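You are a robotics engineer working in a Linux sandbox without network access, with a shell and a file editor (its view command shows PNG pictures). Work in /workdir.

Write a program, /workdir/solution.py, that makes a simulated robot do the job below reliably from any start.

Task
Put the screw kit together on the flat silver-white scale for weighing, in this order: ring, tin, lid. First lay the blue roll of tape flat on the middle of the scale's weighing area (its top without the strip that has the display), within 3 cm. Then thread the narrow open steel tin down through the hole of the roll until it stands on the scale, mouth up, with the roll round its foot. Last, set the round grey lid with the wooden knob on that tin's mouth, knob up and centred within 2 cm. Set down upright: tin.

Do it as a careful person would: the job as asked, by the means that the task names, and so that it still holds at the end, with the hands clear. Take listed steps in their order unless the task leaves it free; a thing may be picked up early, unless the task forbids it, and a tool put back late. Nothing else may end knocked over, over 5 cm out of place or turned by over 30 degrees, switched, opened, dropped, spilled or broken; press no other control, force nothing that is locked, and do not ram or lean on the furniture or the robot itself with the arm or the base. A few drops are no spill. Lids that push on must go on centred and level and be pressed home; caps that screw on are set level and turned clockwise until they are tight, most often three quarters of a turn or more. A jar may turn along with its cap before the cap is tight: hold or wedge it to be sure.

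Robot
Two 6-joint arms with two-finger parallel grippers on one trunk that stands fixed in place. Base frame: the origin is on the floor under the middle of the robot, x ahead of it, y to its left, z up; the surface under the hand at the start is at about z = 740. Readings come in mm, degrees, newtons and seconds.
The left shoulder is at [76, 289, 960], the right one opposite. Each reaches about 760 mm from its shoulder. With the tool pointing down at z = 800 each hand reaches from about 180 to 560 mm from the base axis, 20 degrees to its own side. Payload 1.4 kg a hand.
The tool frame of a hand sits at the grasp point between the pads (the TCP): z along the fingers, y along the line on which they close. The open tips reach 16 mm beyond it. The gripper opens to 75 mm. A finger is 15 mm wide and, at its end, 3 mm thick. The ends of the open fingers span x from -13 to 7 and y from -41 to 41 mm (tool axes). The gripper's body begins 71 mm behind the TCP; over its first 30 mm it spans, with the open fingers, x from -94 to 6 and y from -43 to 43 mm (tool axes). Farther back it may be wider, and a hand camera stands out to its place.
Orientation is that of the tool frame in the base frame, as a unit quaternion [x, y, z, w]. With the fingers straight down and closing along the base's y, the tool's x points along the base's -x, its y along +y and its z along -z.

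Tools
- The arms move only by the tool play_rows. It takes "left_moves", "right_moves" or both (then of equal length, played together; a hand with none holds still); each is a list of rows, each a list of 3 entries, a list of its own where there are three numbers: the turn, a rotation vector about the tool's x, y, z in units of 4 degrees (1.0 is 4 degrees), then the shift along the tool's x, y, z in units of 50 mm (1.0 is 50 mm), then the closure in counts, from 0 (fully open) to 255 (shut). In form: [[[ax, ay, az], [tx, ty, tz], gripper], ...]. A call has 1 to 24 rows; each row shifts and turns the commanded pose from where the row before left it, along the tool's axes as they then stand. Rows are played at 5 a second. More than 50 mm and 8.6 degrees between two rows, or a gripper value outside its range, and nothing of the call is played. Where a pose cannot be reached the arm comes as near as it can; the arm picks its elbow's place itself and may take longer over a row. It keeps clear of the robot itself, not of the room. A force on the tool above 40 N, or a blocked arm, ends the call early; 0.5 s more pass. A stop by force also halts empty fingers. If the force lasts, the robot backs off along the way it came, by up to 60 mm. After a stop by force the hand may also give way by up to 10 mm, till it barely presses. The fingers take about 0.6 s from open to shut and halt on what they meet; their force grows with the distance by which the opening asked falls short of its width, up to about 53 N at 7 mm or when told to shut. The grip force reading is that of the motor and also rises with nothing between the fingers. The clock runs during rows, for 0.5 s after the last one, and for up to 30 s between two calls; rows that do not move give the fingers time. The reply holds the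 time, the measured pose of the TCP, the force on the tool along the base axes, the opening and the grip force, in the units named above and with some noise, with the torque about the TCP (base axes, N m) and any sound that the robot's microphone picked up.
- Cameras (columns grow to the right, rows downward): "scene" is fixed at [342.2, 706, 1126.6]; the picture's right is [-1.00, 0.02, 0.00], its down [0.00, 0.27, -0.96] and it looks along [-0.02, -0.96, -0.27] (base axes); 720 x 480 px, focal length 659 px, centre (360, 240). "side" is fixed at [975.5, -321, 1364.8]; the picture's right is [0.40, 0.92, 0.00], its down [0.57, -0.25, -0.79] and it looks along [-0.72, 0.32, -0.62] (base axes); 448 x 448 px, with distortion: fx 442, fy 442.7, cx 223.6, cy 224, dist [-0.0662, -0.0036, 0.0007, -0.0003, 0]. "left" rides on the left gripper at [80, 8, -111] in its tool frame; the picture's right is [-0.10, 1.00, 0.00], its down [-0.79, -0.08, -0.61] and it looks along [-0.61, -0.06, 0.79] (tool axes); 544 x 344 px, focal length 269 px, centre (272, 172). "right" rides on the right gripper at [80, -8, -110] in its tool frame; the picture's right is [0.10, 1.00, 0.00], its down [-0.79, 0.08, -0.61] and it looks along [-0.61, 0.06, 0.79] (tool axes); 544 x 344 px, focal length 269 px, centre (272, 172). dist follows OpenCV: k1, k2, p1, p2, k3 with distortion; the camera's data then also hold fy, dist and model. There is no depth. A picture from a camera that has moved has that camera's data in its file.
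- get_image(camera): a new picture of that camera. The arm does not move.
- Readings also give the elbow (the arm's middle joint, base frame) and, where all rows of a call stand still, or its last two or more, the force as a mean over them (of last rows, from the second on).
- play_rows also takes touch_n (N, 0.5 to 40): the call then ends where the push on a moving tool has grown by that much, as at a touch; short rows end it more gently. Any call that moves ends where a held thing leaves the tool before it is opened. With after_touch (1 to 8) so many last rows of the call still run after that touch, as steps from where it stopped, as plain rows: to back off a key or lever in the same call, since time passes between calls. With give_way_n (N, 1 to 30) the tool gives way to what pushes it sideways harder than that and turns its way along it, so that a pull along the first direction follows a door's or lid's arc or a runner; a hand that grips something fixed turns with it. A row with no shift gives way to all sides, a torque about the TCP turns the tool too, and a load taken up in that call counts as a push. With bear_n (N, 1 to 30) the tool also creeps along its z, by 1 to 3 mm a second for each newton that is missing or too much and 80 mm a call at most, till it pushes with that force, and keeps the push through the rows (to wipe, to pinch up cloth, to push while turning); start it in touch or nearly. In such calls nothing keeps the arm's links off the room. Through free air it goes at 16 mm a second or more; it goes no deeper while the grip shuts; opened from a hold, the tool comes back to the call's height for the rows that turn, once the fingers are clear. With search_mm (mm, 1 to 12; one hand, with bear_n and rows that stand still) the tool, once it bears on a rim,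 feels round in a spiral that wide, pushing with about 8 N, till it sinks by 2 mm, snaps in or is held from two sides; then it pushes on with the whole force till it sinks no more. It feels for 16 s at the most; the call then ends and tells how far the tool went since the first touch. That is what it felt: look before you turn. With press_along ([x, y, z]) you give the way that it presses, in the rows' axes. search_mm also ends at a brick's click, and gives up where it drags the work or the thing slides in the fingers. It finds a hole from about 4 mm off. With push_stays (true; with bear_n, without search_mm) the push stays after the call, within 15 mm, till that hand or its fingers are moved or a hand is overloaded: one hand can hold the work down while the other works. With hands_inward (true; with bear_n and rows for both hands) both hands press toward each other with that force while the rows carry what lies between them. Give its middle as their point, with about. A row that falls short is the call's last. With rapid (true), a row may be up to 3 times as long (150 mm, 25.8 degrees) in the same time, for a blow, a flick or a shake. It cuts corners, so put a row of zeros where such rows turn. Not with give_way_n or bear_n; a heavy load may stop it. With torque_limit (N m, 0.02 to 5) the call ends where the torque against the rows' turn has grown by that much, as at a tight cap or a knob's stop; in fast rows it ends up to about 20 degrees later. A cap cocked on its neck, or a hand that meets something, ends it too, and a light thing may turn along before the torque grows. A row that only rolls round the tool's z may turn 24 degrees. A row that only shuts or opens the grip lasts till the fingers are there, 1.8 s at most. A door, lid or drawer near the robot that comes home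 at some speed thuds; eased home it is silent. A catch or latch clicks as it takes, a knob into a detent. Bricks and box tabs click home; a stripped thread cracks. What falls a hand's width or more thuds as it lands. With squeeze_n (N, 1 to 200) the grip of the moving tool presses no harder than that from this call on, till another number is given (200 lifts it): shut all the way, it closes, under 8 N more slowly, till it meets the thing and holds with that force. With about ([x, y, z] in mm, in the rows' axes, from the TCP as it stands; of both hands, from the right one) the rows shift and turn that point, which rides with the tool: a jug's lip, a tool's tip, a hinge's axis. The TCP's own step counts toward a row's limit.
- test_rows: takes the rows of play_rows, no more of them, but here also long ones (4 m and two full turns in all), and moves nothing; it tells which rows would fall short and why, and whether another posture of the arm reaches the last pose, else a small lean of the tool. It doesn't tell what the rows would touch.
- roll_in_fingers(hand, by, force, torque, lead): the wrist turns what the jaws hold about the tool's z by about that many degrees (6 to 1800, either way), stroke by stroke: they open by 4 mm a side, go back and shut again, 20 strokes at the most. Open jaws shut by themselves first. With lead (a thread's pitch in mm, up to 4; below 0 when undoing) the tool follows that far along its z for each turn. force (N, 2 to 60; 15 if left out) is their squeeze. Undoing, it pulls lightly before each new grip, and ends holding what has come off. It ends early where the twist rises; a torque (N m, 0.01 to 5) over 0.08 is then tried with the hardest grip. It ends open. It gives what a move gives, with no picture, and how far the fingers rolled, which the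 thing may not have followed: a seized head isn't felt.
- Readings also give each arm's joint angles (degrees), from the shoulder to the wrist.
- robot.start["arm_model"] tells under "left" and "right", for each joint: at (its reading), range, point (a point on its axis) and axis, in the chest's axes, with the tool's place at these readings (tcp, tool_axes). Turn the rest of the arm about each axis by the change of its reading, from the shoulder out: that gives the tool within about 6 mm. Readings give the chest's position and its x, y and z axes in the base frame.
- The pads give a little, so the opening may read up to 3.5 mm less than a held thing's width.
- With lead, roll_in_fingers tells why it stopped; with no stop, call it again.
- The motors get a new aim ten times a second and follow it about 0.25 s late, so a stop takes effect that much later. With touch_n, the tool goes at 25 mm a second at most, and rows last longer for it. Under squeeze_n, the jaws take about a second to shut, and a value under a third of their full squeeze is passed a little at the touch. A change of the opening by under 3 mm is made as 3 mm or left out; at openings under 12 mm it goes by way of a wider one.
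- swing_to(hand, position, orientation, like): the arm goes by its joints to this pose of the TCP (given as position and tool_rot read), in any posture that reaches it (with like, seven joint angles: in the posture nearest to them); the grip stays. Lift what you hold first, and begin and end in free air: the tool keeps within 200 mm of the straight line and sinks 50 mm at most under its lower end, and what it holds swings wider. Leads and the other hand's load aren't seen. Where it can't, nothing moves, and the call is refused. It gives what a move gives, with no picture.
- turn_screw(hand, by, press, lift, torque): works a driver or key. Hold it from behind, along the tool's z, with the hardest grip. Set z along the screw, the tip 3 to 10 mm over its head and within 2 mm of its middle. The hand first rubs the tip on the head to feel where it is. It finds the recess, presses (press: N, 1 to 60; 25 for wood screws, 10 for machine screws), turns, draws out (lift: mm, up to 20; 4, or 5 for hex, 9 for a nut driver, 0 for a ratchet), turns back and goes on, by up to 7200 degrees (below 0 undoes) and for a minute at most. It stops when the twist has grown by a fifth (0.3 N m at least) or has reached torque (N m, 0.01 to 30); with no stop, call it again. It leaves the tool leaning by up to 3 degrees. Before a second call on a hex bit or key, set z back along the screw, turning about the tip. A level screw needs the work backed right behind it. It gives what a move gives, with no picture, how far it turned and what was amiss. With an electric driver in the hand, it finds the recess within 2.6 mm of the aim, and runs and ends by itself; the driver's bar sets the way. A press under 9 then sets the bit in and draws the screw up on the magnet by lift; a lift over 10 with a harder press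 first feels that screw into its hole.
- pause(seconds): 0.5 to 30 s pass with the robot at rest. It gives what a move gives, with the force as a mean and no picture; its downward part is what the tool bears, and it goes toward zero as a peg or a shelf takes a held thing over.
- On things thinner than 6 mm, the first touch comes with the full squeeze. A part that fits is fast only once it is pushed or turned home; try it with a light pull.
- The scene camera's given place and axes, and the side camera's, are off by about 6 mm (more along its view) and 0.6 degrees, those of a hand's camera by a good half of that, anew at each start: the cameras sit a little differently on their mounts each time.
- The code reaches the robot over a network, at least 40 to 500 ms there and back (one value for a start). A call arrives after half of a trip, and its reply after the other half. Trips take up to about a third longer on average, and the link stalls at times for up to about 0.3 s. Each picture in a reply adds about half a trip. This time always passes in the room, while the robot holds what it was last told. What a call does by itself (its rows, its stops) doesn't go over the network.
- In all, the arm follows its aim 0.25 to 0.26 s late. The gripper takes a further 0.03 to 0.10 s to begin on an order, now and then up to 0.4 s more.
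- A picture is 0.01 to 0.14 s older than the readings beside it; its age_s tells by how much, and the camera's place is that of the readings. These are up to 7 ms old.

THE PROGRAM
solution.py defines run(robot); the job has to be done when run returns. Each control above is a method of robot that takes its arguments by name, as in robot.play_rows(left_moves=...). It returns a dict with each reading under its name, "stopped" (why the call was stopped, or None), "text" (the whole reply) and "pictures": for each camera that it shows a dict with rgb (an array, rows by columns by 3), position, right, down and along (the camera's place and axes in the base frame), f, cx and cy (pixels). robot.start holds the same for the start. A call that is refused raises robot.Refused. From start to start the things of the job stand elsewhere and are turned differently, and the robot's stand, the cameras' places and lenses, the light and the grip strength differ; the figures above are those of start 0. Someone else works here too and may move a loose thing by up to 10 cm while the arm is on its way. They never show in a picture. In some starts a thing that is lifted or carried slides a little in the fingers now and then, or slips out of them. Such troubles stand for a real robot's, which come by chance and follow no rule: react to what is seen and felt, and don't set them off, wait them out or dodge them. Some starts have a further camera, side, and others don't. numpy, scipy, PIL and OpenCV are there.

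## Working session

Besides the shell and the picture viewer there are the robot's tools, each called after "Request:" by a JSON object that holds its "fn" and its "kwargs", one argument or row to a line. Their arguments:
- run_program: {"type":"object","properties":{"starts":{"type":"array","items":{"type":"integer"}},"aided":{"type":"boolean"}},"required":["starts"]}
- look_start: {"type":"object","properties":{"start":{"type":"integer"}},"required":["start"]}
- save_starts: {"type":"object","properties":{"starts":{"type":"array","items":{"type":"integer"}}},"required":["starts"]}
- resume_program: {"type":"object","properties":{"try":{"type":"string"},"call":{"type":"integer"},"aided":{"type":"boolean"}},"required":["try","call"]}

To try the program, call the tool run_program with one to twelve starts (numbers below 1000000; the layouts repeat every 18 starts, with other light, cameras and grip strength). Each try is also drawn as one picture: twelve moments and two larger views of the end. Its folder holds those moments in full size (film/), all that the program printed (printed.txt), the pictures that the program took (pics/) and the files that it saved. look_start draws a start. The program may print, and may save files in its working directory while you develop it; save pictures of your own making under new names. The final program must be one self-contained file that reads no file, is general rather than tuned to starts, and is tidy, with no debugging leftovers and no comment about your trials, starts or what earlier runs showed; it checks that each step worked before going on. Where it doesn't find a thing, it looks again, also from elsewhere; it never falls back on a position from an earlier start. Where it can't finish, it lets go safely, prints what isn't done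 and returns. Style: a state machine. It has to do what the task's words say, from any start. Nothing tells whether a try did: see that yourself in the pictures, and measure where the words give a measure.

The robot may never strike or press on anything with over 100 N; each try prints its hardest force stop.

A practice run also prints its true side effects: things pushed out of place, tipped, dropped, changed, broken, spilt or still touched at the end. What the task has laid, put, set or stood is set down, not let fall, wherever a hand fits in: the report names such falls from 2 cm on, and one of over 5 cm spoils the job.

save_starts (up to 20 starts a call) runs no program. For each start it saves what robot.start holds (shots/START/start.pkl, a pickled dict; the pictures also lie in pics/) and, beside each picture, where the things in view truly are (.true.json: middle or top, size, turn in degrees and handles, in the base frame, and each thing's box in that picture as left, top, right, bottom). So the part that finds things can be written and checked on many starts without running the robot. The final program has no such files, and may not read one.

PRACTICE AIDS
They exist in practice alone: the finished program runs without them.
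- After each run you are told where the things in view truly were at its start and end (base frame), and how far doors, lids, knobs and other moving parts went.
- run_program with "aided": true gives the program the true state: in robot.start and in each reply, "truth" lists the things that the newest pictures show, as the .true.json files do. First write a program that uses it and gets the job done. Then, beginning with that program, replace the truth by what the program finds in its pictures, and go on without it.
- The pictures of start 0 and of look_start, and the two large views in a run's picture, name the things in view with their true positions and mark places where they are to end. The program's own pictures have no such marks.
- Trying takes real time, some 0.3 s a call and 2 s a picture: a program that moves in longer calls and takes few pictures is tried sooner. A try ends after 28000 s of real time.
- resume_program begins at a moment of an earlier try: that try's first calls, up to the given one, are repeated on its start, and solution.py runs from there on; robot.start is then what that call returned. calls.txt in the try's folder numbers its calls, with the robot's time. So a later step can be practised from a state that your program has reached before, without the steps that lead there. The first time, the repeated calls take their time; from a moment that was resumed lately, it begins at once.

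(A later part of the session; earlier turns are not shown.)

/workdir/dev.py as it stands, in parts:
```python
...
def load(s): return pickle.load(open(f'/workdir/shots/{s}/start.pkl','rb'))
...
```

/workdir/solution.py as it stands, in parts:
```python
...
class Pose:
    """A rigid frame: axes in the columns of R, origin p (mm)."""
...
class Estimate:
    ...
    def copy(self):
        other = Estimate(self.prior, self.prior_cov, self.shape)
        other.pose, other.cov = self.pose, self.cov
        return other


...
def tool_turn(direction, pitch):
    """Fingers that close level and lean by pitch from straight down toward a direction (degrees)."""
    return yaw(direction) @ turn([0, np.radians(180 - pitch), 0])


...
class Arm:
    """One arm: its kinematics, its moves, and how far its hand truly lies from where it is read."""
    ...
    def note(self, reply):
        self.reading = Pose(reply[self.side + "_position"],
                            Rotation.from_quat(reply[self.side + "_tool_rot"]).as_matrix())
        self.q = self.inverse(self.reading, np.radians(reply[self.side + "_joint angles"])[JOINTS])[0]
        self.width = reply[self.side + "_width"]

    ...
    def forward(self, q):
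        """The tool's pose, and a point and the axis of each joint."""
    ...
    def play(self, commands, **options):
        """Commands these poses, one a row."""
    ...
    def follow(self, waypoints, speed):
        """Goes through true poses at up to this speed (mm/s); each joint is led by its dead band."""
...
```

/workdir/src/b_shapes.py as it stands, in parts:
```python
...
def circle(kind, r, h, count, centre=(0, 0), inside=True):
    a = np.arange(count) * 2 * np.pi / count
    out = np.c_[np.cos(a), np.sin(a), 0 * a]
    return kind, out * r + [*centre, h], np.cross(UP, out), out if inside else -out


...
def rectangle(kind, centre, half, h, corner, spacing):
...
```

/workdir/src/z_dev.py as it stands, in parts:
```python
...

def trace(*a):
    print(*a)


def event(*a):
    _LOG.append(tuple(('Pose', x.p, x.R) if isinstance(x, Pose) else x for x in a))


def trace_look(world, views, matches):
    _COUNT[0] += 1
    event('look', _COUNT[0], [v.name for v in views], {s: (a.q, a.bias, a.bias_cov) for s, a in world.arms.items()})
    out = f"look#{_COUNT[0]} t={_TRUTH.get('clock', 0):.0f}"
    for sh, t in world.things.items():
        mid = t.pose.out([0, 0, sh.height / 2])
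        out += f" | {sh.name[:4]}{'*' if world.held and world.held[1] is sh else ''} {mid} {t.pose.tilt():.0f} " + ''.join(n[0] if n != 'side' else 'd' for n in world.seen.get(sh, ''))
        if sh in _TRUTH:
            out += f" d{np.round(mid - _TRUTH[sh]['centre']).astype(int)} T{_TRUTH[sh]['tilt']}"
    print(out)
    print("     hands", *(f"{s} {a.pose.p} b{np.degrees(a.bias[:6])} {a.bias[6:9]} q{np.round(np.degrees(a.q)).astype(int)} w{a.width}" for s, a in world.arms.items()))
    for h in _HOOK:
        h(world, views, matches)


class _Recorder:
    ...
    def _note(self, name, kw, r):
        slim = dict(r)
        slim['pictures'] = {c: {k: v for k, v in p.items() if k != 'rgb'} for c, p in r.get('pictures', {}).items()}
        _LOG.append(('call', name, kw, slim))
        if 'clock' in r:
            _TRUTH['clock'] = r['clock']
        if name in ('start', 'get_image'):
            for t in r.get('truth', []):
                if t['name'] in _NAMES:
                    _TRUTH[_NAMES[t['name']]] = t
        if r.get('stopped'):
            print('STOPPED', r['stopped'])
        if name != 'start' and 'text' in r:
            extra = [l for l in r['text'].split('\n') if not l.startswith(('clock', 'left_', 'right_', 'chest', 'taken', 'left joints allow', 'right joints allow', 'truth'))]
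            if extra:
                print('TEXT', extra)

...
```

Request:
{"fn": "run_program", "kwargs": {
  "starts": [9,1,4,14],
  "aided": true
}}

```text
start 9: the program crashed; ended at 171 s after 134 calls; force stops 0; side effects: none; picture: runs/004_start9/film.png
truly, at the start (base frame, mm): masking tape middle [408.0, 37.0, 752.0], turned 69.0 degrees; bench scale pan top [698.0, 20.0, 758.0], turned -90.0 degrees; screw tin middle [419.0, 209.0, 785.0], turned -58.0 degrees; lid middle [430.0, -150.0, 762.0], turned -90.0 degrees; bench scale tare button middle [594.0, -35.0, 759.0], slid to -0.0 (shut 0.0, open 2.0); bench scale middle [680.0, 20.0, 749.0], turned -90.0 degrees
truly, at the end (base frame, mm): masking tape middle [716.0, 11.0, 770.0], turned 62.0 degrees; bench scale pan top [698.0, 20.0, 758.0], turned -90.0 degrees; screw tin middle [526.0, 135.0, 785.0], turned -43.0 degrees; lid middle [430.0, -150.0, 762.0], turned -90.0 degrees; bench scale middle [680.0, 20.0, 749.0], turned -90.0 degrees; bench scale tare button middle [594.0, -35.0, 759.0], slid to -0.0 (shut 0.0, open 2.0); short beech rail middle [768.0, 239.0, 749.0], turned -2.0 degrees; short beech rail middle [759.0, 321.0, 749.0], turned 0.0 degrees; short beech rail middle [770.0, 403.0, 749.0], turned -1.0 degrees; blue crate middle [815.0, -360.0, 825.0], turned 0.0 degrees; short beech rail middle [777.0, 485.0, 749.0], turned 1.0 degrees
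truly, parts that move: bench scale tare button slides from 0 (shut) to 2 (open) mm: -0 at the start, -0 to -0 on the way, -0 at the end
r d[5 0 0] T0 | tin [423.6 208.  785. ] 0 sdlr d[ 5 -1  0] T0 | lid [ 436.  -150.8  762.1] 0 dlr d[ 6 -1  0] T0 | scal [685.3  20.1 748.4] 0 sdr d[ 5  0 -1] T0
     hands left [420.5 208.9 793.5] b[-0.2 -0.  -0.5  0.5  1.   3.1] [ 2.1 -2.  -0.3] q[  1  25 150 -48  52 -28] w74.5 right [ 471.8 -303.7  975.4] b[ 0.4  1.3 -1.6  0.1  1.7  3.4] [ 0.6 -0.3  0.1] q[ -9  20  84  62  56 -68] w75.1
miss [2.9 1.7 2.5] [ 0.6 -0.5 -0.3]
== take
width 68.9
    roll of tape scene:0.86/1.00 side:0.93/1.00 left:0.72/0.19 right:0.83/1.00
    tin scene:0.87/0.28 side:0.93/0.63 left:0.95/0.67 right:0.78/0.60
    lid scene:0.94/0.50 side:0.88/0.98 left:0.60/0.87 right:0.66/0.82
    scale scene:0.84/0.89 side:0.90/1.00 left:0.70/0.25 right:0.84/0.88
look#22 t=163 | roll [694.   24.  770.5] 0 sdr d[5 0 1] T0 | tin* [418.2 206.6 796. ] 1 sdlr d[ 4 -1  0] T1 | lid [ 435.9 -150.7  762. ] 0 sdlr d[ 6 -1  0] T0 | scal [685.2  20.1 748.4] 0 sdlr d[ 5  0 -1] T0
     hands left [416.6 208.5 804.6] b[-0.1  0.  -0.4  0.3  1.1  3.1] [ 2.1 -2.  -0.4] q[  1  21 150 -42  52 -28] w68.9 right [ 471.8 -303.7  975.3] b[ 0.4  1.3 -1.6  0.1  1.7  3.4] [ 0.6 -0.3  0.1] q[ -9  20  84  62  56 -68] w75.1
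== carry
STOPPED stopped in row 12 (left hand): the held thing left the tool; the commanded pose is now the measured one
TEXT ['stopped in row 12 (left hand): the held thing left the tool; the commanded pose is now the measured one']
Traceback (most recent call last):
  File "solution.py", line 1357, in run
    _run(_Recorder(robot))
    ~~~~^^^^^^^^^^^^^^^^^^
  File "solution.py", line 1282, in run
    Job(robot).run()
    ~~~~~~~~~~~~~~^^
  File "solution.py", line 1126, in run
    state = state()
  File "solution.py", line 1244, in carry
    arm.follow(self.planner.route(arm, self.hand_for(goal + UP * (self.hover(shape) + 8), self.direction), 16), 120)
    ~~~~~~~~~~^^^^^^^^^^^^^^^^^^^^^^^^^^^^^^^^^^^^^^^^^^^^^^^^^^^^^^^^^^^^^^^^^^^^^^^^^^^^^^^^^^^^^^^^^^^^^^^^^^^^^^
  File "solution.py", line 760, in follow
    self.play(commands)
    ~~~~~~~~~^^^^^^^^^^
  File "solution.py", line 738, in play
    raise Halted(f"the {self.side} arm {reply['stopped']}")
<run_path>.Halted: the left arm stopped in row 12 (left hand): the held thing left the tool; the commanded pose is now the measured one

start 1: the program ran to its end; ended at 181 s after 251 calls; force stops 0; side effects: none; picture: runs/004_start1/film.png
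truly, at the start (base frame, mm): masking tape middle [366.0, 121.0, 752.0], turned -179.0 degrees; bench scale pan top [598.0, 70.0, 758.0], turned -90.0 degrees; screw tin middle [439.0, 315.0, 785.0], turned -136.0 degrees; lid middle [330.0, -100.0, 762.0], turned -90.0 degrees; bench scale tare button middle [494.0, 15.0, 759.0], slid to -0.0 (shut 0.0, open 2.0); bench scale middle [580.0, 70.0, 749.0], turned -90.0 degrees
truly, at the end (base frame, mm): masking tape middle [599.0, 68.0, 770.0], turned -159.0 degrees; bench scale pan top [598.0, 70.0, 758.0], turned -90.0 degrees; screw tin middle [600.0, 69.0, 803.0], turned -162.0 degrees; lid middle [597.0, 68.0, 855.0], turned -57.0 degrees; short beech rail middle [659.0, 371.0, 749.0], turned 0.0 degrees; bench scale tare button middle [494.0, 15.0, 759.0], slid to -0.0 (shut 0.0, open 2.0); short beech rail middle [670.0, 453.0, 749.0], turned -1.0 degrees; short beech rail middle [668.0, 289.0, 749.0], turned -2.0 degrees; blue crate middle [715.0, -310.0, 825.0], turned 0.0 degrees; short beech rail middle [677.0, 535.0, 749.0], turned 1.0 degrees; bench scale middle [580.0, 70.0, 749.0], turned -90.0 degrees
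truly, parts that move: bench scale tare button slides from 0 (shut) to 2 (open) mm: -0 at the start, -0 to -0 on the way, -0 at the end
 -0.3  1.4 -0.9] [-0.9 -2.  -1.4] q[23 45 68 26 89  0] w19.7 right [ 393.  -253.5  977.8] b[ 1.1  1.  -1.5  0.5  2.1 -1.4] [0.1 0.4 0.2] q[ -2   0 107  53  58 -55] w75.0
height 10 [ 4.2 -2.  -4.5] 1.1
    roll of tape scene:0.96/0.75 side:0.96/0.70 left:0.56/0.21 right:0.87/0.76
    tin scene:0.76/0.19 side:0.71/0.17 left:0.90/0.12 right:0.74/0.19
    lid scene:0.90/0.54 side:0.93/0.39 left:0.88/0.78 right:0.59/0.49
    scale scene:0.95/0.60 side:0.73/0.88 left:0.82/0.15 right:0.69/0.89
look#39 t=170 | roll [603.3  67.3 770.6] 0 sdr d[ 4 -1  1] T0 | tin [602.7  67.2 803.2] 0  d[ 3 -2  0] T0 | lid* [600.1  69.2 860.1] 1 sdlr d[ 4 -1  1] T2 | scal [583.6  68.9 747.6] 0 sdr d[ 4 -1 -1] T0
     hands left [595.4  70.9 885. ] b[ 0.3 -0.  -0.4 -0.2  1.5 -0.9] [-0.8 -2.  -1.4] q[23 46 69 24 89  0] w19.7 right [ 393.  -253.5  977.8] b[ 1.1  1.  -1.5  0.6  2.1 -1.4] [0.1 0.4 0.2] q[ -2   0 107  53  58 -55] w75.0
height 3 [ 3.  -2.3  2.1] 1.1
    roll of tape scene:0.95/0.75 side:0.97/0.69 left:0.60/0.21 right:0.87/0.76
    tin scene:0.79/0.17 side:0.62/0.15 left:0.87/0.12 right:0.74/0.18
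    lid scene:0.91/0.56 side:0.93/0.38 left:0.87/0.78 right:0.00/0.54
    scale scene:0.95/0.60 side:0.71/0.88 left:0.72/0.15 right:0.74/0.89
look#40 t=172 | roll [603.3  67.3 770.6] 0 sdr d[ 4 -1  1] T0 | tin [602.7  67.2 803.2] 0  d[ 3 -2  0] T0 | lid* [601.3  67.3 857. ] 0 sdl d[ 4 -1  1] T1 | scal [583.5  69.  747.6] 0 sdr d[ 4 -1 -1] T0
     hands left [596.2  69.2 881.9] b[ 0.3  0.1 -0.4 -0.1  1.4 -0.9] [-0.6 -2.  -1.5] q[23 45 71 22 89  0] w19.7 right [ 393.  -253.5  977.8] b[ 1.1  1.  -1.5  0.6  2.1 -1.4] [0.1 0.4 0.2] q[ -2   0 107  53  58 -55] w75.0
height -2 [ 1.4 -0.2  5.2] 0.1
== release
== decide
    roll of tape scene:0.94/0.76 side:0.94/0.71 left:0.85/0.75 right:0.87/0.76
    tin scene:0.72/0.19 side:0.61/0.17 left:0.80/0.21 right:0.72/0.20
    lid scene:0.93/0.98 side:0.85/0.97 left:0.76/0.98 right:0.65/0.98
    scale scene:0.96/0.60 side:0.72/0.88 left:0.74/0.87 right:0.69/0.88
look#41 t=181 | roll [603.2  67.4 770.5] 0 sdlr d[ 4 -1  0] T0 | tin [602.7  67.2 803.2] 0  d[ 3 -2  0] T0 | lid [601.3  67.2 856.6] 0 sdlr d[ 4 -1  2] T0 | scal [583.6  69.  747.6] 0 sdlr d[ 4 -1 -1] T0
     hands left [391.8 394.5 977.1] b[ 0.8 -0.2 -0.5 -0.   1.4 -0.6] [-0.2 -2.6 -1.3] q[-27  14  91  74  54 -85] w51.7 right [ 393.  -253.6  978. ] b[ 1.1  1.  -1.5  0.6  2.1 -1.4] [0.1 0.3 0.2] q[ -2   0 107  53  58 -55] w75.0
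Done: the roll, the tin and the lid are together on the scale.

start 4: the program ran to its end; ended at 295 s after 282 calls; force stops 0; side effects: none; picture: runs/004_start4/film.png
truly, at the start (base frame, mm): masking tape middle [379.0, 6.0, 752.0], turned 110.0 degrees; bench scale pan top [648.0, 20.0, 758.0], turned -90.0 degrees; screw tin middle [325.0, 136.0, 785.0], turned -15.0 degrees; lid middle [380.0, -150.0, 762.0], turned -90.0 degrees; bench scale tare button middle [544.0, -35.0, 759.0], slid to -0.0 (shut 0.0, open 2.0); bench scale middle [630.0, 20.0, 749.0], turned -90.0 degrees
truly, at the end (base frame, mm): masking tape middle [649.0, 17.0, 770.0], turned 118.0 degrees; bench scale pan top [648.0, 20.0, 758.0], turned -90.0 degrees; screw tin middle [650.0, 17.0, 803.0], turned -48.0 degrees; lid middle [649.0, 18.0, 855.0], turned -61.0 degrees; short beech rail middle [709.0, 321.0, 749.0], turned 0.0 degrees; bench scale tare button middle [544.0, -35.0, 759.0], slid to -0.0 (shut 0.0, open 2.0); short beech rail middle [720.0, 403.0, 749.0], turned -1.0 degrees; blue crate middle [765.0, -360.0, 825.0], turned 0.0 degrees; short beech rail middle [718.0, 239.0, 749.0], turned -2.0 degrees; short beech rail middle [727.0, 485.0, 749.0], turned 1.0 degrees; bench scale middle [630.0, 20.0, 749.0], turned -90.0 degrees
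truly, parts that move: bench scale tare button slides from 0 (shut) to 2 (open) mm: -0 at the start, -0 to -0 on the way, -0 at the end
-1.7 -0.1 -0.6] [-6.4 -0.6 -1.4] q[25 56 58 14 90  0] w19.7 right [ 439.7 -307.5  972.8] b[-0.6  2.3 -1.6  2.8 -0.3 -2.3] [7.6 3.5 1.5] q[-10  11  96  57  57 -64] w75.1
height 10 [  0.9  -0.6 -10.8] 0.5
    roll of tape scene:0.81/0.76 side:0.95/0.70 left:0.00/0.07 right:0.94/0.75
    tin scene:0.79/0.18 side:0.00/0.21 left:0.97/0.09 right:0.87/0.19
    lid scene:0.89/0.44 side:0.87/0.50 left:0.91/0.86 right:0.66/0.48
    scale scene:0.82/0.89 side:0.82/0.75 left:0.00/0.00 right:0.88/0.88
look#44 t=278 | roll [652.3  15.1 769.9] 0 sdr d[ 3 -2  0] T0 | tin [653.3  16.5 801.9] 0  d[ 3  0 -1] T0 | lid* [650.5  16.6 856.4] 1 sdlr d[ 3 -2  0] T1 | scal [633.9  17.2 748.2] 0 sdr d[ 4 -3 -1] T0
     hands left [645.8  19.2 878.8] b[ 0.3 -0.4 -0.  -1.6 -0.2 -0.7] [-6.4 -0.7 -1.3] q[25 57 58 13 89  0] w19.7 right [ 439.8 -307.6  972.8] b[-0.6  2.2 -1.6  2.8 -0.3 -2.3] [7.6 3.4 1.5] q[-10  11  96  57  57 -64] w75.1
height 3 [ 3.2 -0.2  4.6] 0.8
    roll of tape scene:0.81/0.76 side:0.96/0.69 left:0.00/0.07 right:0.93/0.75
    tin scene:0.77/0.18 side:0.79/0.15 left:0.96/0.10 right:0.81/0.19
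    lid scene:0.90/0.45 side:0.83/0.50 left:0.92/0.86 right:0.74/0.49
    scale scene:0.82/0.89 side:0.81/0.77 left:0.00/0.00 right:0.88/0.88
look#45 t=282 | roll [652.3  15.2 769.9] 0 sdr d[ 3 -2  0] T0 | tin [653.3  16.5 801.9] 0  d[ 3  0 -1] T0 | lid* [652.2  16.2 856.5] 0 sdlr d[ 3 -2  0] T1 | scal [633.9  17.2 748.2] 0 sdr d[ 4 -3 -1] T0
     hands left [647.3  18.9 878.8] b[ 0.4 -0.3 -0.1 -1.6 -0.2 -0.8] [-6.3 -0.7 -1.4] q[25 57 59 12 90  1] w19.7 right [ 439.8 -307.6  972.9] b[-0.6  2.2 -1.6  2.8 -0.3 -2.3] [7.6 3.5 1.5] q[-10  11  96  57  57 -64] w75.1
height -2 [1.3 0.3 4.5] 0.1
== release
== decide
    roll of tape scene:0.82/0.76 side:0.94/0.71 left:0.84/0.76 right:0.95/0.75
    tin scene:0.70/0.20 side:0.80/0.16 left:0.74/0.22 right:0.76/0.21
    lid scene:0.91/0.97 side:0.92/0.97 left:0.83/0.98 right:0.78/0.98
    scale scene:0.82/0.89 side:0.78/0.80 left:0.75/0.83 right:0.88/0.89
look#46 t=293 | roll [652.3  15.1 769.9] 0 sdlr d[ 3 -2  0] T0 | tin [653.3  16.5 801.9] 0  d[ 3  0 -1] T0 | lid [651.6  16.6 855.3] 1 sdlr d[ 3 -1  0] T0 | scal [633.8  17.3 748.2] 0 sdlr d[ 4 -3 -1] T0
     hands left [442.3 345.4 974.4] b[ 1.1 -0.5 -0.  -2.4  0.4  0.3] [-6.1 -1.5 -1.6] q[-16  21  83  70  56 -72] w51.7 right [ 439.8 -307.6  972.9] b[-0.6  2.2 -1.6  2.8 -0.3 -2.3] [7.6 3.4 1.6] q[-10  11  96  57  57 -64] w75.1
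Done: the roll, the tin and the lid are together on the scale.

start 14: the program ran to its end; ended at 365 s after 313 calls; force stops 0; side effects: none; picture: runs/004_start14/film.png
truly, at the start (base frame, mm): masking tape middle [397.0, -20.0, 752.0], turned 130.0 degrees; bench scale pan top [648.0, -30.0, 758.0], turned -90.0 degrees; screw tin middle [431.0, 120.0, 785.0], turned -97.0 degrees; lid middle [380.0, -200.0, 762.0], turned -90.0 degrees; bench scale tare button middle [544.0, -85.0, 759.0], slid to -0.0 (shut 0.0, open 2.0); bench scale middle [630.0, -30.0, 749.0], turned -90.0 degrees
truly, at the end (base frame, mm): masking tape middle [646.0, -30.0, 770.0], turned 131.0 degrees; bench scale pan top [648.0, -30.0, 758.0], turned -90.0 degrees; screw tin middle [648.0, -31.0, 803.0], turned -123.0 degrees; lid middle [646.0, -33.0, 855.0], turned -62.0 degrees; short beech rail middle [709.0, 271.0, 749.0], turned 0.0 degrees; short beech rail middle [720.0, 353.0, 749.0], turned -1.0 degrees; bench scale tare button middle [544.0, -85.0, 759.0], slid to -0.0 (shut 0.0, open 2.0); short beech rail middle [718.0, 189.0, 749.0], turned -2.0 degrees; blue crate middle [765.0, -410.0, 825.0], turned 0.0 degrees; short beech rail middle [727.0, 435.0, 749.0], turned 1.0 degrees; bench scale middle [630.0, -30.0, 749.0], turned -90.0 degrees
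truly, parts that move: bench scale tare button slides from 0 (shut) to 2 (open) mm: -0 at the start, -0 to -0 on the way, -0 at the end
.3 976.9] b[ 0.3  0.1 -0.5  1.3  1.1 -1.5] [ 1.5 -3.1  0.7] q[ -9  13  94  58  57 -63] w51.6 right [642.2 -33.8 890.9] b[-0.4  0.2  0.1  1.1 -0.8  2.4] [ 4.1  2.  -0.3] q[24 52 62 14 89 -1] w19.8
height 10 [ 3.7  1.9 -4.6] 0.9
    roll of tape scene:0.77/0.76 side:0.95/0.74 left:0.88/0.75 right:0.00/0.00
    tin scene:0.82/0.21 side:0.81/0.20 left:0.79/0.24 right:0.00/0.06
    lid scene:0.94/0.44 side:0.49/0.41 left:0.87/0.50 right:0.55/0.83
    scale scene:0.62/0.89 side:0.67/0.88 left:0.73/0.85 right:0.00/0.00
look#51 t=346 | roll [647.9 -28.2 770.1] 0 sdl d[2 2 0] T0 | tin [649.4 -28.9 803.1] 0 l d[1 2 0] T0 | lid* [650.5 -30.1 867.5] 0 slr d[2 2 0] T1 | scal [631.9 -27.4 748.4] 0 sdl d[ 2  3 -1] T0
     hands left [436.5 297.1 976.7] b[ 0.2  0.  -0.4  1.2  1.1 -1.5] [ 1.5 -3.2  0.6] q[ -9  13  94  58  57 -63] w51.6 right [646.1 -32.5 891.5] b[-0.6  0.1  0.1  1.2 -0.7  2.4] [ 4.1  2.  -0.3] q[25 52 62 12 89 -1] w19.8
height 3 [-1.3  1.1 -5.3] 0.4
    roll of tape scene:0.78/0.75 side:0.95/0.73 left:0.88/0.75 right:0.00/0.04
    tin scene:0.00/0.31 side:0.00/0.32 left:0.84/0.19 right:0.00/0.06
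    lid scene:0.96/0.44 side:0.62/0.42 left:0.82/0.54 right:0.53/0.83
    scale scene:0.63/0.89 side:0.66/0.88 left:0.74/0.85 right:0.00/0.04
look#52 t=351 | roll [648.  -28.2 770.1] 0 sdl d[2 2 0] T0 | tin [649.4 -28.9 803.1] 0  d[1 2 0] T0 | lid* [648.1 -31.  856.9] 1 sdlr d[2 2 1] T1 | scal [631.8 -27.4 748.4] 0 sdl d[ 2  3 -1] T0
     hands left [436.3 297.1 976.7] b[ 0.2 -0.  -0.4  1.2  1.1 -1.5] [ 1.5 -3.3  0.6] q[ -9  13  94  58  57 -63] w51.6 right [644.  -33.3 881.1] b[-0.6  0.2  0.   1.1 -0.7  2.4] [ 4.1  2.  -0.4] q[25 53 63 12 89 -1] w19.8
height -2 [1.5 2.2 5.3] 0.6
== release
== decide
    roll of tape scene:0.79/0.76 side:0.95/0.74 left:0.88/0.75 right:0.92/0.71
    tin scene:0.67/0.19 side:0.51/0.19 left:0.80/0.21 right:0.74/0.21
    lid scene:0.96/0.97 side:0.69/0.98 left:0.78/0.98 right:0.83/0.98
    scale scene:0.61/0.89 side:0.65/0.88 left:0.73/0.85 right:0.60/0.83
look#53 t=362 | roll [647.9 -28.4 770. ] 0 sdlr d[2 2 0] T0 | tin [649.4 -28.9 803.1] 0  d[1 2 0] T0 | lid [648.1 -30.9 856.3] 1 sdlr d[2 2 1] T0 | scal [631.9 -27.4 748.4] 0 sdlr d[ 2  3 -1] T0
     hands left [436.3 297.2 976.8] b[ 0.2 -0.  -0.4  1.2  1.1 -1.5] [ 1.5 -3.3  0.6] q[ -9  13  94  58  57 -63] w51.6 right [ 437.7 -362.   976.5] b[-1.6  0.2 -0.2  1.4 -1.6  1.9] [ 3.7  1.7 -0.2] q[-17  18  86  67  56 -78] w51.6
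Done: the roll, the tin and the lid are together on the scale.
```

View /workdir/runs/004_start9/film.png

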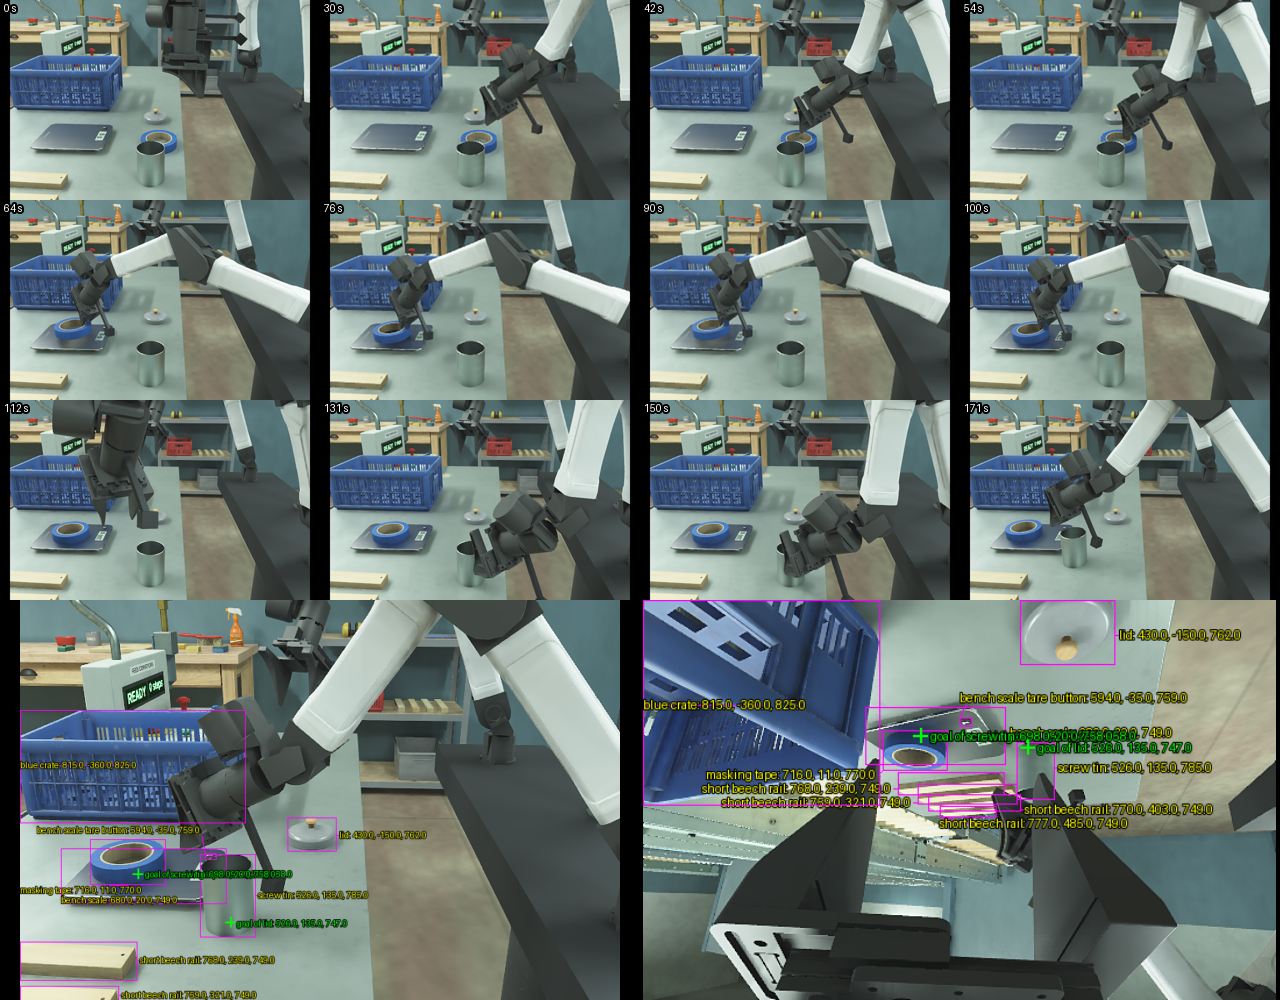

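```bash
cd /workdir && ls runs/004_start9 && grep -v '^    [rtls]' runs/004_start9/printed.txt | grep -v 'hands' | sed 's/| lid.*//' | cut -c1-170 | head -70; for r in 1 4 14; do echo == $r; grep '^plan\|^miss\|^height\|^width\|searched\|^mount' runs/004_start$r/printed.txt | cut -c1-90 | paste -sd' ' | sed 's/  */ /g'; done
```

```text
calls.txt
film
film.png
pics
printed.txt
solution.py
== survey
mount left [-0.4  1.3 -0.9] 0.88
mount right [ 2.6 -0.4 -2.5] 0.95
look#1 t=0 | roll [414.6  35.6 752.3] 0 srld d[ 7 -1  0] T0 | tin [424.9 207.6 785.1] 0 srld d[ 6 -1  0] T0 
== decide
look#2 t=14 | roll [414.4  35.7 752.3] 0 sdlr d[ 6 -1  0] T0 | tin [424.7 208.  785.2] 0 sdlr d[ 6 -1  0] T0 
plan roll of tape left 49 -1 -37 1.22
== approach
look#3 t=30 | roll [413.9  35.7 752.3] 0 sdlr d[ 6 -1  0] T0 | tin [424.2 207.8 785.1] 0 sdr d[ 5 -1  0] T0 
look#4 t=37 | roll [413.8  35.7 752.3] 0 sdlr d[ 6 -1  0] T0 | tin [424.1 207.9 785.1] 0 sdr d[ 5 -1  0] T0 
== reach
look#5 t=42 | roll [413.6  35.8 752.3] 0 sdlr d[ 6 -1  0] T0 | tin [423.9 208.  785.1] 0 sdr d[ 5 -1  0] T0 
miss [-0.9  0.4 -0.3] [ 0.1  0.2 -0.3]
look#6 t=48 | roll [413.7  35.8 752.3] 0 sdr d[ 6 -1  0] T0 | tin [423.9 208.  785.1] 0 sdr d[ 5 -1  0] T0 
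miss [ 0.2 -0.1  0.5] [-0.1 -0.4  0.1]
== take
width 17.8
look#7 t=56 | roll* [411.3  36.1 761.7] 1 sdlr d[ 6 -2  0] T1 | tin [423.8 208.  785.1] 0 sdr d[ 5 -1  0] T0 
== carry
== align
look#8 t=63 | roll* [684.8  23.9 785.8] 1 sdlr d[6 0 0] T2 | tin [423.7 207.9 785.1] 0 sdr d[ 5 -1  0] T0 
miss [ 6.3  1.6 -0.8] 0.8
look#9 t=70 | roll* [686.1  29.7 772.8] 1 sdlr d[5 0 0] T2 | tin [423.7 207.8 785.1] 0 sdr d[ 5 -1  0] T0 
miss [ 4.8 -4.3 12.2] 1.1
look#10 t=77 | roll* [686.5  28.4 775.7] 1 sdlr d[5 0 0] T2 | tin [423.6 207.8 785.1] 0 sdr d[ 5 -1  0] T0 
miss [ 4.6 -3.   9.2] 1.2
look#11 t=84 | roll* [687.3  26.7 777.9] 1 sdlr d[5 0 0] T2 | tin [423.6 207.8 785.1] 0 sdr d[ 5 -1  0] T0 
miss [ 3.8 -1.3  7. ] 1.1
look#12 t=90 | roll* [691.1  24.6 785.3] 0 sdlr d[5 0 0] T1 | tin [423.6 207.8 785.1] 0 sdr d[ 5 -1  0] T0 
miss [-0.2  1.1 -0.4] 0.4
== lower
look#13 t=95 | roll* [686.8  26.2 771.4] 0 sdlr d[6 0 0] T1 | tin [423.6 207.7 785. ] 0 sr d[ 5 -1  0] T0 
height 5 [ 4.  -0.6 -1.5] 0.3
look#14 t=99 | roll* [693.8  24.1 771.3] 0 sdr d[6 0 0] T1 | tin [423.6 207.7 785. ] 0 sr d[ 5 -1  0] T0 
height -2 [-3.5  1.6 -1.4] 0.1
== release
== decide
look#15 t=111 | roll [694.1  24.  770.3] 0 sdlr d[5 0 0] T0 | tin [423.7 208.1 785. ] 0 sdlr d[ 5 -1  0] T0 
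plan tin left 61 0 -44 0.33
== approach
look#16 t=124 | roll [694.1  24.  770.5] 0 sdr d[5 0 0] T0 | tin [423.6 208.1 785. ] 0 sdlr d[ 5 -1  0] T0 
look#17 t=130 | roll [694.1  24.  770.5] 0 sdlr d[5 0 0] T0 | tin [423.6 208.3 785.1] 0 sdlr d[ 5 -1  0] T0 
== reach
look#18 t=138 | roll [694.1  24.  770.5] 0 sdlr d[5 0 0] T0 | tin [423.6 208.2 785.1] 0 sdlr d[ 5 -1  0] T0 
miss [ 1.  -1.6 -0.3] [-0.1 -0.4 -0.1]
look#19 t=144 | roll [694.   24.  770.5] 0 sdr d[5 0 1] T0 | tin [423.6 208.1 785.1] 0 sdlr d[ 5 -1  0] T0 
miss [2.8 1.2 1.6] [ 0.3 -0.4 -0.5]
look#20 t=150 | roll [694.1  24.  770.5] 0 sdr d[5 0 1] T0 | tin [423.7 208.1 785. ] 0 sdlr d[ 5 -1  0] T0 
miss [2.3 3.5 2.7] [ 0.5 -0.5 -0.1]
look#21 t=156 | roll [694.1  24.  770.5] 0 sdr d[5 0 0] T0 | tin [423.6 208.  785. ] 0 sdlr d[ 5 -1  0] T0 
miss [2.9 1.7 2.5] [ 0.6 -0.5 -0.3]
== take
width 68.9
look#22 t=163 | roll [694.   24.  770.5] 0 sdr d[5 0 1] T0 | tin* [418.2 206.6 796. ] 1 sdlr d[ 4 -1  0] T1 
== carry
STOPPED stopped in row 12 (left hand): the held thing left the tool; the commanded pose is now the measured one
TEXT ['stopped in row 12 (left hand): the held thing left the tool; the commanded pose is now the measured one']
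Traceback (most recent call last):
  File "solution.py", line 1357, in run
    _run(_Recorder(robot))
    ~~~~^^^^^^^^^^^^^^^^^^
  File "solution.py", line 1282, in run
    Job(robot).run()
    ~~~~~~~~~~~~~~^^
  File "solution.py", line 1126, in run
  File "solution.py", line 1244, in carry
== 1
mount left [ 4.2 -5.7 1.2] 0.97 mount right [-1.6 -2.2 -1.2] 0.95 searched roll of tape scene:0.48 right:0.47 left:0.48 side:0.49 searched tin scene:0.46 right:0.31 left:0.41 side:0.32 searched lid scene:0.37 right:0.38 left:0.18 side:0.24 searched scale scene:0.28 left:0.36 side:0.15 plan roll of tape left 43 1 -30 0.39 miss [-0.4 0.1 1.2] [ 0.2 -0.2 -0.1] miss [-4.6 1.4 -3.1] [0.1 0.7 0.4] width 16.2 miss [ 6.3 -2. -2.2] 1.0 miss [-0.2 0. -0.3] 0.2 height 5 [ 2. -1.7 -1.9] 0.4 height -2 [-2.1 2. -1.5] 0.5 plan tin left 43 0 2 0.0 miss [-1. 0.5 0.3] [ 0.3 -0. 0.1] miss [-0.1 0.8 0.5] [ 0. -0.4 0.3] width 68.7 miss [ 4.5 -5.8 1.6] 1.3 miss [3.7 0.5 6.6] 0.7 miss [ 4.1 -1.6 4.7] 0.7 miss [ 3.3 -2.1 5.4] 0.6 miss [ 2.6 -0.9 3.5] 0.5 miss [ 5.6 -1.7 6.7] 0.8 height 16 [ 4.6 -1.5 -9.9] 1.5 height 5 [ 5. -0.9 -0.7] 1.2 height -2 [-0.1 -0.2 -0.4] 0.1 plan lid left 43 0 -56 0.0 miss [0.5 1.6 1.2] [ 0.4 -0.1 -0. ] miss [ 2.1 -0.2 2.2] [-0. -0.2 0. ] miss [ 0. -0.2 0.2] [ 0.1 -0.1 -0. ] width 19.7 miss [ 2.7 4.5 -9. ] 1.4 miss [-3.1 0.5 -1.6] 0.3 miss [ 2.2 -1.3 4.5] 0.8 miss [-2.6 1.4 -2.6] 0.8 height 10 [ 4.2 -2. -4.5] 1.1 height 3 [ 3. -2.3 2.1] 1.1 height -2 [ 1.4 -0.2 5.2] 0.1
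== 4
mount left [1.3 0.7 2.1] 0.96 mount right [ 2.5 2.9 -4.2] 0.88 searched roll of tape scene:0.49 right:0.49 left:0.48 side:0.49 searched tin scene:0.45 right:0.38 left:0.32 side:0.42 searched lid scene:0.35 right:0.41 left:0.20 side:0.39 searched scale scene:0.30 left:0.21 side:0.21 plan roll of tape left 49 -1 -42 0.56 miss [ 0.5 -1.7 0.9] [-0.1 -0.2 0. ] miss [ 0.6 -0.8 0.9] [-0. -0.1 -0.2] miss [ 2.8 -0.7 1.9] [ 0.1 -0.4 -0.4] width 19.7 miss [ 7.4 -1.3 1.9] 0.9 miss [ 3.9 -3.7 9.8] 1.0 miss [ 2.1 -1.9 4.3] 0.7 miss [ 2.5 -3.4 5.1] 0.6 miss [ 2.5 -1.9 3.8] 0.6 miss [ 2.3 -0.4 2.4] 0.5 height 5 [ 3.2 -0.9 -1.1] 0.5 height -2 [-1.2 1.4 -0.6] 0.3 plan tin right 55 0 58 0.06 miss [0.2 1.4 0.7] [-0.3 -0.5 -0.1] miss [-1.5 2.8 -2. ] [0.2 0.4 0.5] miss [ 0.1 0.4 -0. ] [ 0.1 -0.3 -0.2] miss [-0.9 0.4 -1.6] [ 0. -0.2 -0.1] width 67.7 miss [ 3.1 -14.4 -4.6] 3.0 miss [3.6 3.1 9. ] 1.1 miss [1.3 2. 1.7] 0.6 miss [1.1 1. 0.8] 0.5 miss [1.5 1.7 2.7] 0.7 miss [3.3 2. 4.4] 0.7 height 16 [ 3.9 2.4 -8.7] 1.4 height 5 [3.1 1.4 0.4] 0.8 height -2 [-0.3 0. 0.5] 0.4 plan lid left 55 0 -54 0.1 miss [-0.6 0.6 0.1] [ 0.2 0.2 -0.1] miss [0.5 0.5 0.9] [ 0. -0.3 -0. ] width 19.7 miss [ 4.8 0.1 -8.3] 1.0 miss [ 1.5 -0.9 4.4] 0.6 miss [ 1. -0.6 0.6] 0.3 height 10 [ 0.9 -0.6 -10.8] 0.5 height 3 [ 3.2 -0.2 4.6] 0.8 height -2 [1.3 0.3 4.5] 0.1
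== 14
mount left [ 0.2 -3.4 -2.4] 0.96 mount right [-3.4 -2.4 1.6] 0.97 searched roll of tape scene:0.48 right:0.49 left:0.49 side:0.40 searched tin scene:0.42 right:0.34 left:0.36 side:0.32 searched lid right:0.30 left:0.21 side:0.27 searched scale scene:0.08 side:0.36 plan roll of tape right 46 1 40 0.44 miss [-1.1 -1.5 -0.7] [-0.1 -0.2 -0.2] searched lid side:0.15 miss [-2. 1.4 -1.3] [0.1 0.2 0.3] miss [0.4 0.9 0.3] [-0.2 0.2 0.2] searched lid side:0.14 miss [ 0.2 0.3 -0.4] [ 0.3 -0.3 0. ] width 18.3 miss [ 5. -4.4 -4.9] 0.8 miss [2.1 1.4 4.5] 0.7 miss [-0.2 2. 1.4] 0.2 height 5 [-0.7 0.8 -4.6] 0.4 height -2 [-1.1 -0.4 -0.7] 0.5 plan tin right 52 0 48 0.04 miss [ 1.7 -1.6 1.7] [ 0.1 -0.8 -0.5] miss [-2.2 -1.8 -1.7] [-0.1 0.3 -0.3] miss [-2. -0.8 -1.9] [ 0.1 0.3 -0.1] searched lid miss [-0.5 -1. -0.7] [ 0.1 0.3 -0. ] width 68.7 searched lid miss [ 5.6 0.3 -4.9] 1.7 miss [3.6 4.4 8.5] 1.2 miss [3.7 2.4 3.3] 1.1 miss [ 0. -0.4 -0.3] 0.3 height 16 [ 3.6 1. -8.9] 0.4 height 5 [ 2.2 -0.1 -0.9] 0.6 height -2 [-2.8 -0.7 -1.1] 0.6 plan lid left 58 0 -57 0.19 miss [-1.1 -0.1 -0.5] [ 0. -0.2 0.1] miss [ 2.1 -0.1 0.6] [-0.1 -0.1 0. ] width 19.8 miss [ 2.5 9. -10.4] 0.5 miss [-3.2 0.9 0.2] 0.4 miss [-1. -2. -0.6] 0.3 height 10 [ 0. -1.9 -11.8] 0.3 height 3 [ 3.6 -2.1 4.7] 1.0 height -2 [ 0.5 -0.3 3. ] 0.3 plan lid right 52 0 25 0.04 miss [0.9 0.5 2.1] [ 0. -0.2 0.2] miss [-0. 0.1 -0.5] [ 0. -0.1 -0.3] width 19.8 miss [ 2.2 -1. -6.1] 0.2 miss [-1.5 -0.5 -2.3] 0.3 height 10 [ 3.7 1.9 -4.6] 0.9 height 3 [-1.3 1.1 -5.3] 0.4 height -2 [1.5 2.2 5.3] 0.6
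```

```bash
cd /workdir && ls -la runs/004_start1 runs/004_start4 | grep -v '^d' ; cat > t12.py <<'EOF'
import pickle,sys,numpy as np
np.set_printoptions(precision=2,suppress=True,linewidth=220,sign=' ',floatmode='fixed')
L=pickle.load(open(sys.argv[1]+'/log.pkl','rb'))
for e in L:
    if e[0]=='follow':
        _,side,q0,qt,lead,q1=e
        d=np.degrees
        print(side[0],'q',np.round(d(q1[1:4])).astype(int),'want',np.clip(d(qt-q0),-9.99,9.99),'lag',d(qt+lead-q1),'err',d(q1-qt))
    if e[0] in('pick','drop'):print(e[0],e[2] if e[0]=='pick' else '')
EOF
python3 t12.py runs/004_start1
```

```text
runs/004_start1:
total 1504
-rw-r--r-- 1 agent agent    5284 Jan  1  1970 calls.txt
-rw-r--r-- 1 agent agent 1405727 Jan  1  1970 film.png
-rw-r--r-- 1 agent agent   30904 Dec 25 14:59 printed.txt
-rw-r--r-- 1 agent agent   61900 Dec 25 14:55 solution.py

runs/004_start4:
total 1648
-rw-r--r-- 1 agent agent    6006 Jan  1  1970 calls.txt
-rw-r--r-- 1 agent agent 1544544 Jan  1  1970 film.png
-rw-r--r-- 1 agent agent   34673 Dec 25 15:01 printed.txt
-rw-r--r-- 1 agent agent   61900 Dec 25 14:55 solution.pyTraceback (most recent call last):
  File "/workdir/t12.py", line 3, in <module>
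    L=pickle.load(open(sys.argv[1]+'/log.pkl','rb'))
                  ~~~~^^^^^^^^^^^^^^^^^^^^^^^^^^^^^
FileNotFoundError: [Errno 2] No such file or directory: 'runs/004_start1/log.pkl'
```

```bash
cd /workdir && ls -la runs/002_start9/log.pkl; grep -n "pickle" explib.py e1.py; find /workdir -name 'log.pkl' | head; tail -12 solution.py
```

```text
-rw-r--r-- 1 agent agent 14355150 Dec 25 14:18 runs/002_start9/log.pkl
explib.py:1:import numpy as np, pickle, time
explib.py:44:    pickle.dump(LOG,open('log.pkl','wb'))
/workdir/runs/002_start9/log.pkl
        return call


_run = run


def run(robot):
    try:
        _run(_Recorder(robot))
    finally:
        if not getattr(robot, 'replay', False):
            pickle.dump(_LOG, open('log.pkl', 'wb'))
```

```bash
cd /workdir && python3 - <<'EOF'
p='src/z_dev.py';s=open(p).read()
s=s.replace("if not getattr(robot, 'replay', False):\n            pickle.dump(_LOG, open('log.pkl', 'wb'))","if getattr(robot, 'replay', False) is not True:\n            pickle.dump(_LOG, open('log.pkl', 'wb'))\n            open('trace.txt', 'w').write('\\n'.join(_TEXT) + '\\n')")
s=s.replace("def trace(*a):\n    print(*a)","_TEXT = []\n\n\ndef trace(*a):\n    _TEXT.append(' '.join(map(str, a)))")
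s=s.replace("    print(out)","    trace(out)").replace('    print("     hands"','    trace("     hands"').replace("print('STOPPED'","trace('STOPPED'").replace("print('TEXT'","trace('TEXT'")
open(p,'w').write(s)
EOF
cat > e2.py <<'EOF'

def _run(robot):
    rng=np.random.default_rng(0)
    for side,sg in (('left',1),('right',-1)):
        arm=Arm(robot,side)
        for p,d,pitch in (([400,sg*200,930],-sg*15,45),([650,sg*120,930],-sg*18,52)):
            arm.follow([Pose(p,tool_turn(d,pitch))],150)
            q0=arm.q.copy(); qc=q0.copy()
            for i in range(28):
                qn=q0+np.radians(rng.uniform(-1,1,6)*(2.0 if i%2 else 1.2))
                n=(2,5,8)[i%3]
                a=arm.q
                arm.play([arm.forward(qc+(qn-qc)*(k+1)/n)[0] for k in range(n)])
                b=arm.q
                if i%4==0: arm.note(robot.pause(seconds=3))
                event('step',side,p,n,qc,qn,a,b,arm.q)
                qc=qn
        arm.follow([Pose([400,sg*330,960],tool_turn(0,30))],150)
EOF
cat src/[a-z]_*.py e2.py > solution.py
```

```text
(no output)
```

Request:
{"fn": "run_program", "kwargs": {
  "starts": [1,4],
  "aided": true
}}

```text
start 1: the program ran to its end; ended at 293 s after 146 calls; force stops 0; side effects: none; picture: runs/005_start1/film.png
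truly, at the start (base frame, mm): masking tape middle [366.0, 121.0, 752.0], turned -179.0 degrees; bench scale pan top [598.0, 70.0, 758.0], turned -90.0 degrees; screw tin middle [439.0, 315.0, 785.0], turned -136.0 degrees; lid middle [330.0, -100.0, 762.0], turned -90.0 degrees; bench scale tare button middle [494.0, 15.0, 759.0], slid to -0.0 (shut 0.0, open 2.0); bench scale middle [580.0, 70.0, 749.0], turned -90.0 degrees
truly, at the end (base frame, mm): masking tape middle [366.0, 121.0, 752.0], turned -179.0 degrees; bench scale pan top [598.0, 70.0, 758.0], turned -90.0 degrees; screw tin middle [439.0, 315.0, 785.0], turned -136.0 degrees; lid middle [330.0, -100.0, 762.0], turned -90.0 degrees; short beech rail middle [659.0, 371.0, 749.0], turned 0.0 degrees; short beech rail middle [668.0, 289.0, 749.0], turned -2.0 degrees; blue crate middle [715.0, -310.0, 825.0], turned 0.0 degrees; short beech rail middle [670.0, 453.0, 749.0], turned -1.0 degrees; bench scale middle [580.0, 70.0, 749.0], turned -90.0 degrees; lane A step key middle [690.0, -555.0, 835.0], slid to -0.0 (shut 0.0, open 5.0); bench scale tare button middle [494.0, 15.0, 759.0], slid to -0.0 (shut 0.0, open 2.0); short beech rail middle [677.0, 535.0, 749.0], turned 1.0 degrees; lane B step key middle [690.0, -625.0, 835.0], slid to -0.0 (shut 0.0, open 5.0)
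truly, parts that move: bench scale tare button slides from 0 (shut) to 2 (open) mm: -0 at the start, -0 to -0 on the way, -0 at the end; lane B step key slides from 0 (shut) to 5 (open) mm: -0 at the start, -0 to -0 on the way, -0 at the end; lane A step key slides from 0 (shut) to 5 (open) mm: -0 at the start, -0 to -0 on the way, -0 at the end

start 4: the program ran to its end; ended at 326 s after 146 calls; force stops 0; side effects: none; picture: runs/005_start4/film.png
truly, at the start (base frame, mm): masking tape middle [379.0, 6.0, 752.0], turned 110.0 degrees; bench scale pan top [648.0, 20.0, 758.0], turned -90.0 degrees; screw tin middle [325.0, 136.0, 785.0], turned -15.0 degrees; lid middle [380.0, -150.0, 762.0], turned -90.0 degrees; bench scale tare button middle [544.0, -35.0, 759.0], slid to -0.0 (shut 0.0, open 2.0); bench scale middle [630.0, 20.0, 749.0], turned -90.0 degrees
truly, at the end (base frame, mm): masking tape middle [379.0, 6.0, 752.0], turned 110.0 degrees; bench scale pan top [648.0, 20.0, 758.0], turned -90.0 degrees; screw tin middle [325.0, 136.0, 785.0], turned -15.0 degrees; lid middle [380.0, -150.0, 762.0], turned -90.0 degrees; bench scale tare button middle [544.0, -35.0, 759.0], slid to -0.0 (shut 0.0, open 2.0); short beech rail middle [709.0, 321.0, 749.0], turned 0.0 degrees; short beech rail middle [720.0, 403.0, 749.0], turned -1.0 degrees; blue crate middle [765.0, -360.0, 825.0], turned 0.0 degrees; short beech rail middle [718.0, 239.0, 749.0], turned -2.0 degrees; short beech rail middle [727.0, 485.0, 749.0], turned 1.0 degrees; bench scale middle [630.0, 20.0, 749.0], turned -90.0 degrees
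truly, parts that move: bench scale tare button slides from 0 (shut) to 2 (open) mm: -0 at the start, -0 to -0 on the way, -0 at the end
```

```bash
cd /workdir && cat > t13.py <<'EOF'
import pickle,sys,numpy as np,cv2
np.set_printoptions(precision=2,suppress=True,linewidth=220,sign=' ',floatmode='fixed')
d=np.degrees
rows=[]
for r in ('005_start1','005_start4'):
    L=pickle.load(open(f'runs/{r}/log.pkl','rb'))
    S=[e for e in L if e[0]=='step']
    for g in range(4):
        G=S[g*28:(g+1)*28]
        qn,a,b,c=(d(np.array([e[k] for e in G])) for k in (5,6,7,8))
        print(r,G[0][1],G[0][2],'creep max',np.abs(c-b).max(0))
        up=[];dn=[]
        for j in range(6):
            m=b[:,j]-a[:,j];lag=qn[:,j]-b[:,j]
            up.append((lag[m>.15].mean(),lag[m>.15].std()));dn.append((lag[m<-.15].mean(),lag[m<-.15].std()))
        up=np.array(up);dn=np.array(dn)
        print('   band',(up[:,0]-dn[:,0])/2,'bias',(up[:,0]+dn[:,0])/2,'sd',(up[:,1]+dn[:,1])/2)
        ims=[]
        for j in range(6):
            im=np.full((200,200,3),255,np.uint8);cv2.line(im,(100,0),(100,200),(200,200,200));cv2.line(im,(0,100),(200,100),(200,200,200))
            for e,x,y in zip(G,qn[:,j]-a[:,j],b[:,j]-a[:,j]): cv2.circle(im,(int(100+x*35),int(100-y*35)),2,{2:(0,0,255),5:(0,150,0),8:(255,0,0)}[e[3]],-1)
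            cv2.rectangle(im,(0,0),(199,199),(0,0,0));ims.append(im)
        if r.endswith('1'):rows.append(np.hstack(ims))
cv2.imwrite('v/r.png',np.vstack(rows))
EOF
python3 t13.py
```

```text
005_start1 left [400, 200, 930] creep max [ 0.24  0.05  0.15  0.11  0.51  0.25]
   band [ 0.18  0.31  0.37  0.34  0.24  0.30] bias [ 0.08 -0.11 -0.10 -0.05  0.16 -0.02] sd [ 0.18  0.26  0.23  0.25  0.16  0.15]
005_start1 left [650, 120, 930] creep max [ 0.04  0.08  0.19  0.27  0.16  0.09]
   band [ 0.16  0.92  0.19  0.08  0.23  0.33] bias [ 0.10 -0.17 -0.35  0.22  0.19 -0.10] sd [ 0.11  0.17  0.43  0.35  0.17  0.09]
005_start1 right [400, -200, 930] creep max [ 0.08  0.08  0.09  0.17  0.15  0.12]
   band [ 0.21  0.39  0.35  0.28  0.21  0.24] bias [-0.00  0.02 -0.21  0.13  0.06  0.04] sd [ 0.17  0.15  0.29  0.42  0.22  0.14]
005_start1 right [650, -120, 930] creep max [ 0.06  0.04  0.16  0.13  0.20  0.09]
   band [ 0.18  0.76  0.17  0.26  0.26  0.28] bias [-0.05  0.16 -0.22 -0.01 -0.05  0.05] sd [ 0.08  0.25  0.46  0.28  0.14  0.12]
005_start4 left [400, 200, 930] creep max [ 0.11  0.12  0.11  0.13  0.12  0.19]
   band [ 0.21  0.38  0.35  0.29  0.30  0.24] bias [ 0.06  0.15 -0.06 -0.29  0.05  0.01] sd [ 0.12  0.13  0.18  0.26  0.18  0.16]
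005_start4 left [650, 120, 930] creep max [ 0.04  0.27  0.26  0.23  0.12  0.09]
   band [ 0.20  0.55  0.37  0.17  0.28  0.29] bias [ 0.18  0.09 -0.65  0.35  0.09 -0.09] sd [ 0.09  0.43  0.35  0.34  0.19  0.12]
005_start4 right [400, -200, 930] creep max [ 0.08  0.04  0.10  0.13  0.20  0.03]
   band [ 0.17  0.40  0.44  0.25  0.18  0.25] bias [-0.08 -0.06 -0.23  0.18  0.03 -0.09] sd [ 0.12  0.12  0.20  0.26  0.19  0.19]
005_start4 right [650, -120, 930] creep max [ 0.05  0.11  0.08  0.18  0.13  0.10]
   band [ 0.18  0.69  0.24  0.20  0.22  0.29] bias [-0.12 -0.06 -0.34  0.23 -0.11 -0.11] sd [ 0.09  0.38  0.29  0.29  0.19  0.19]
```

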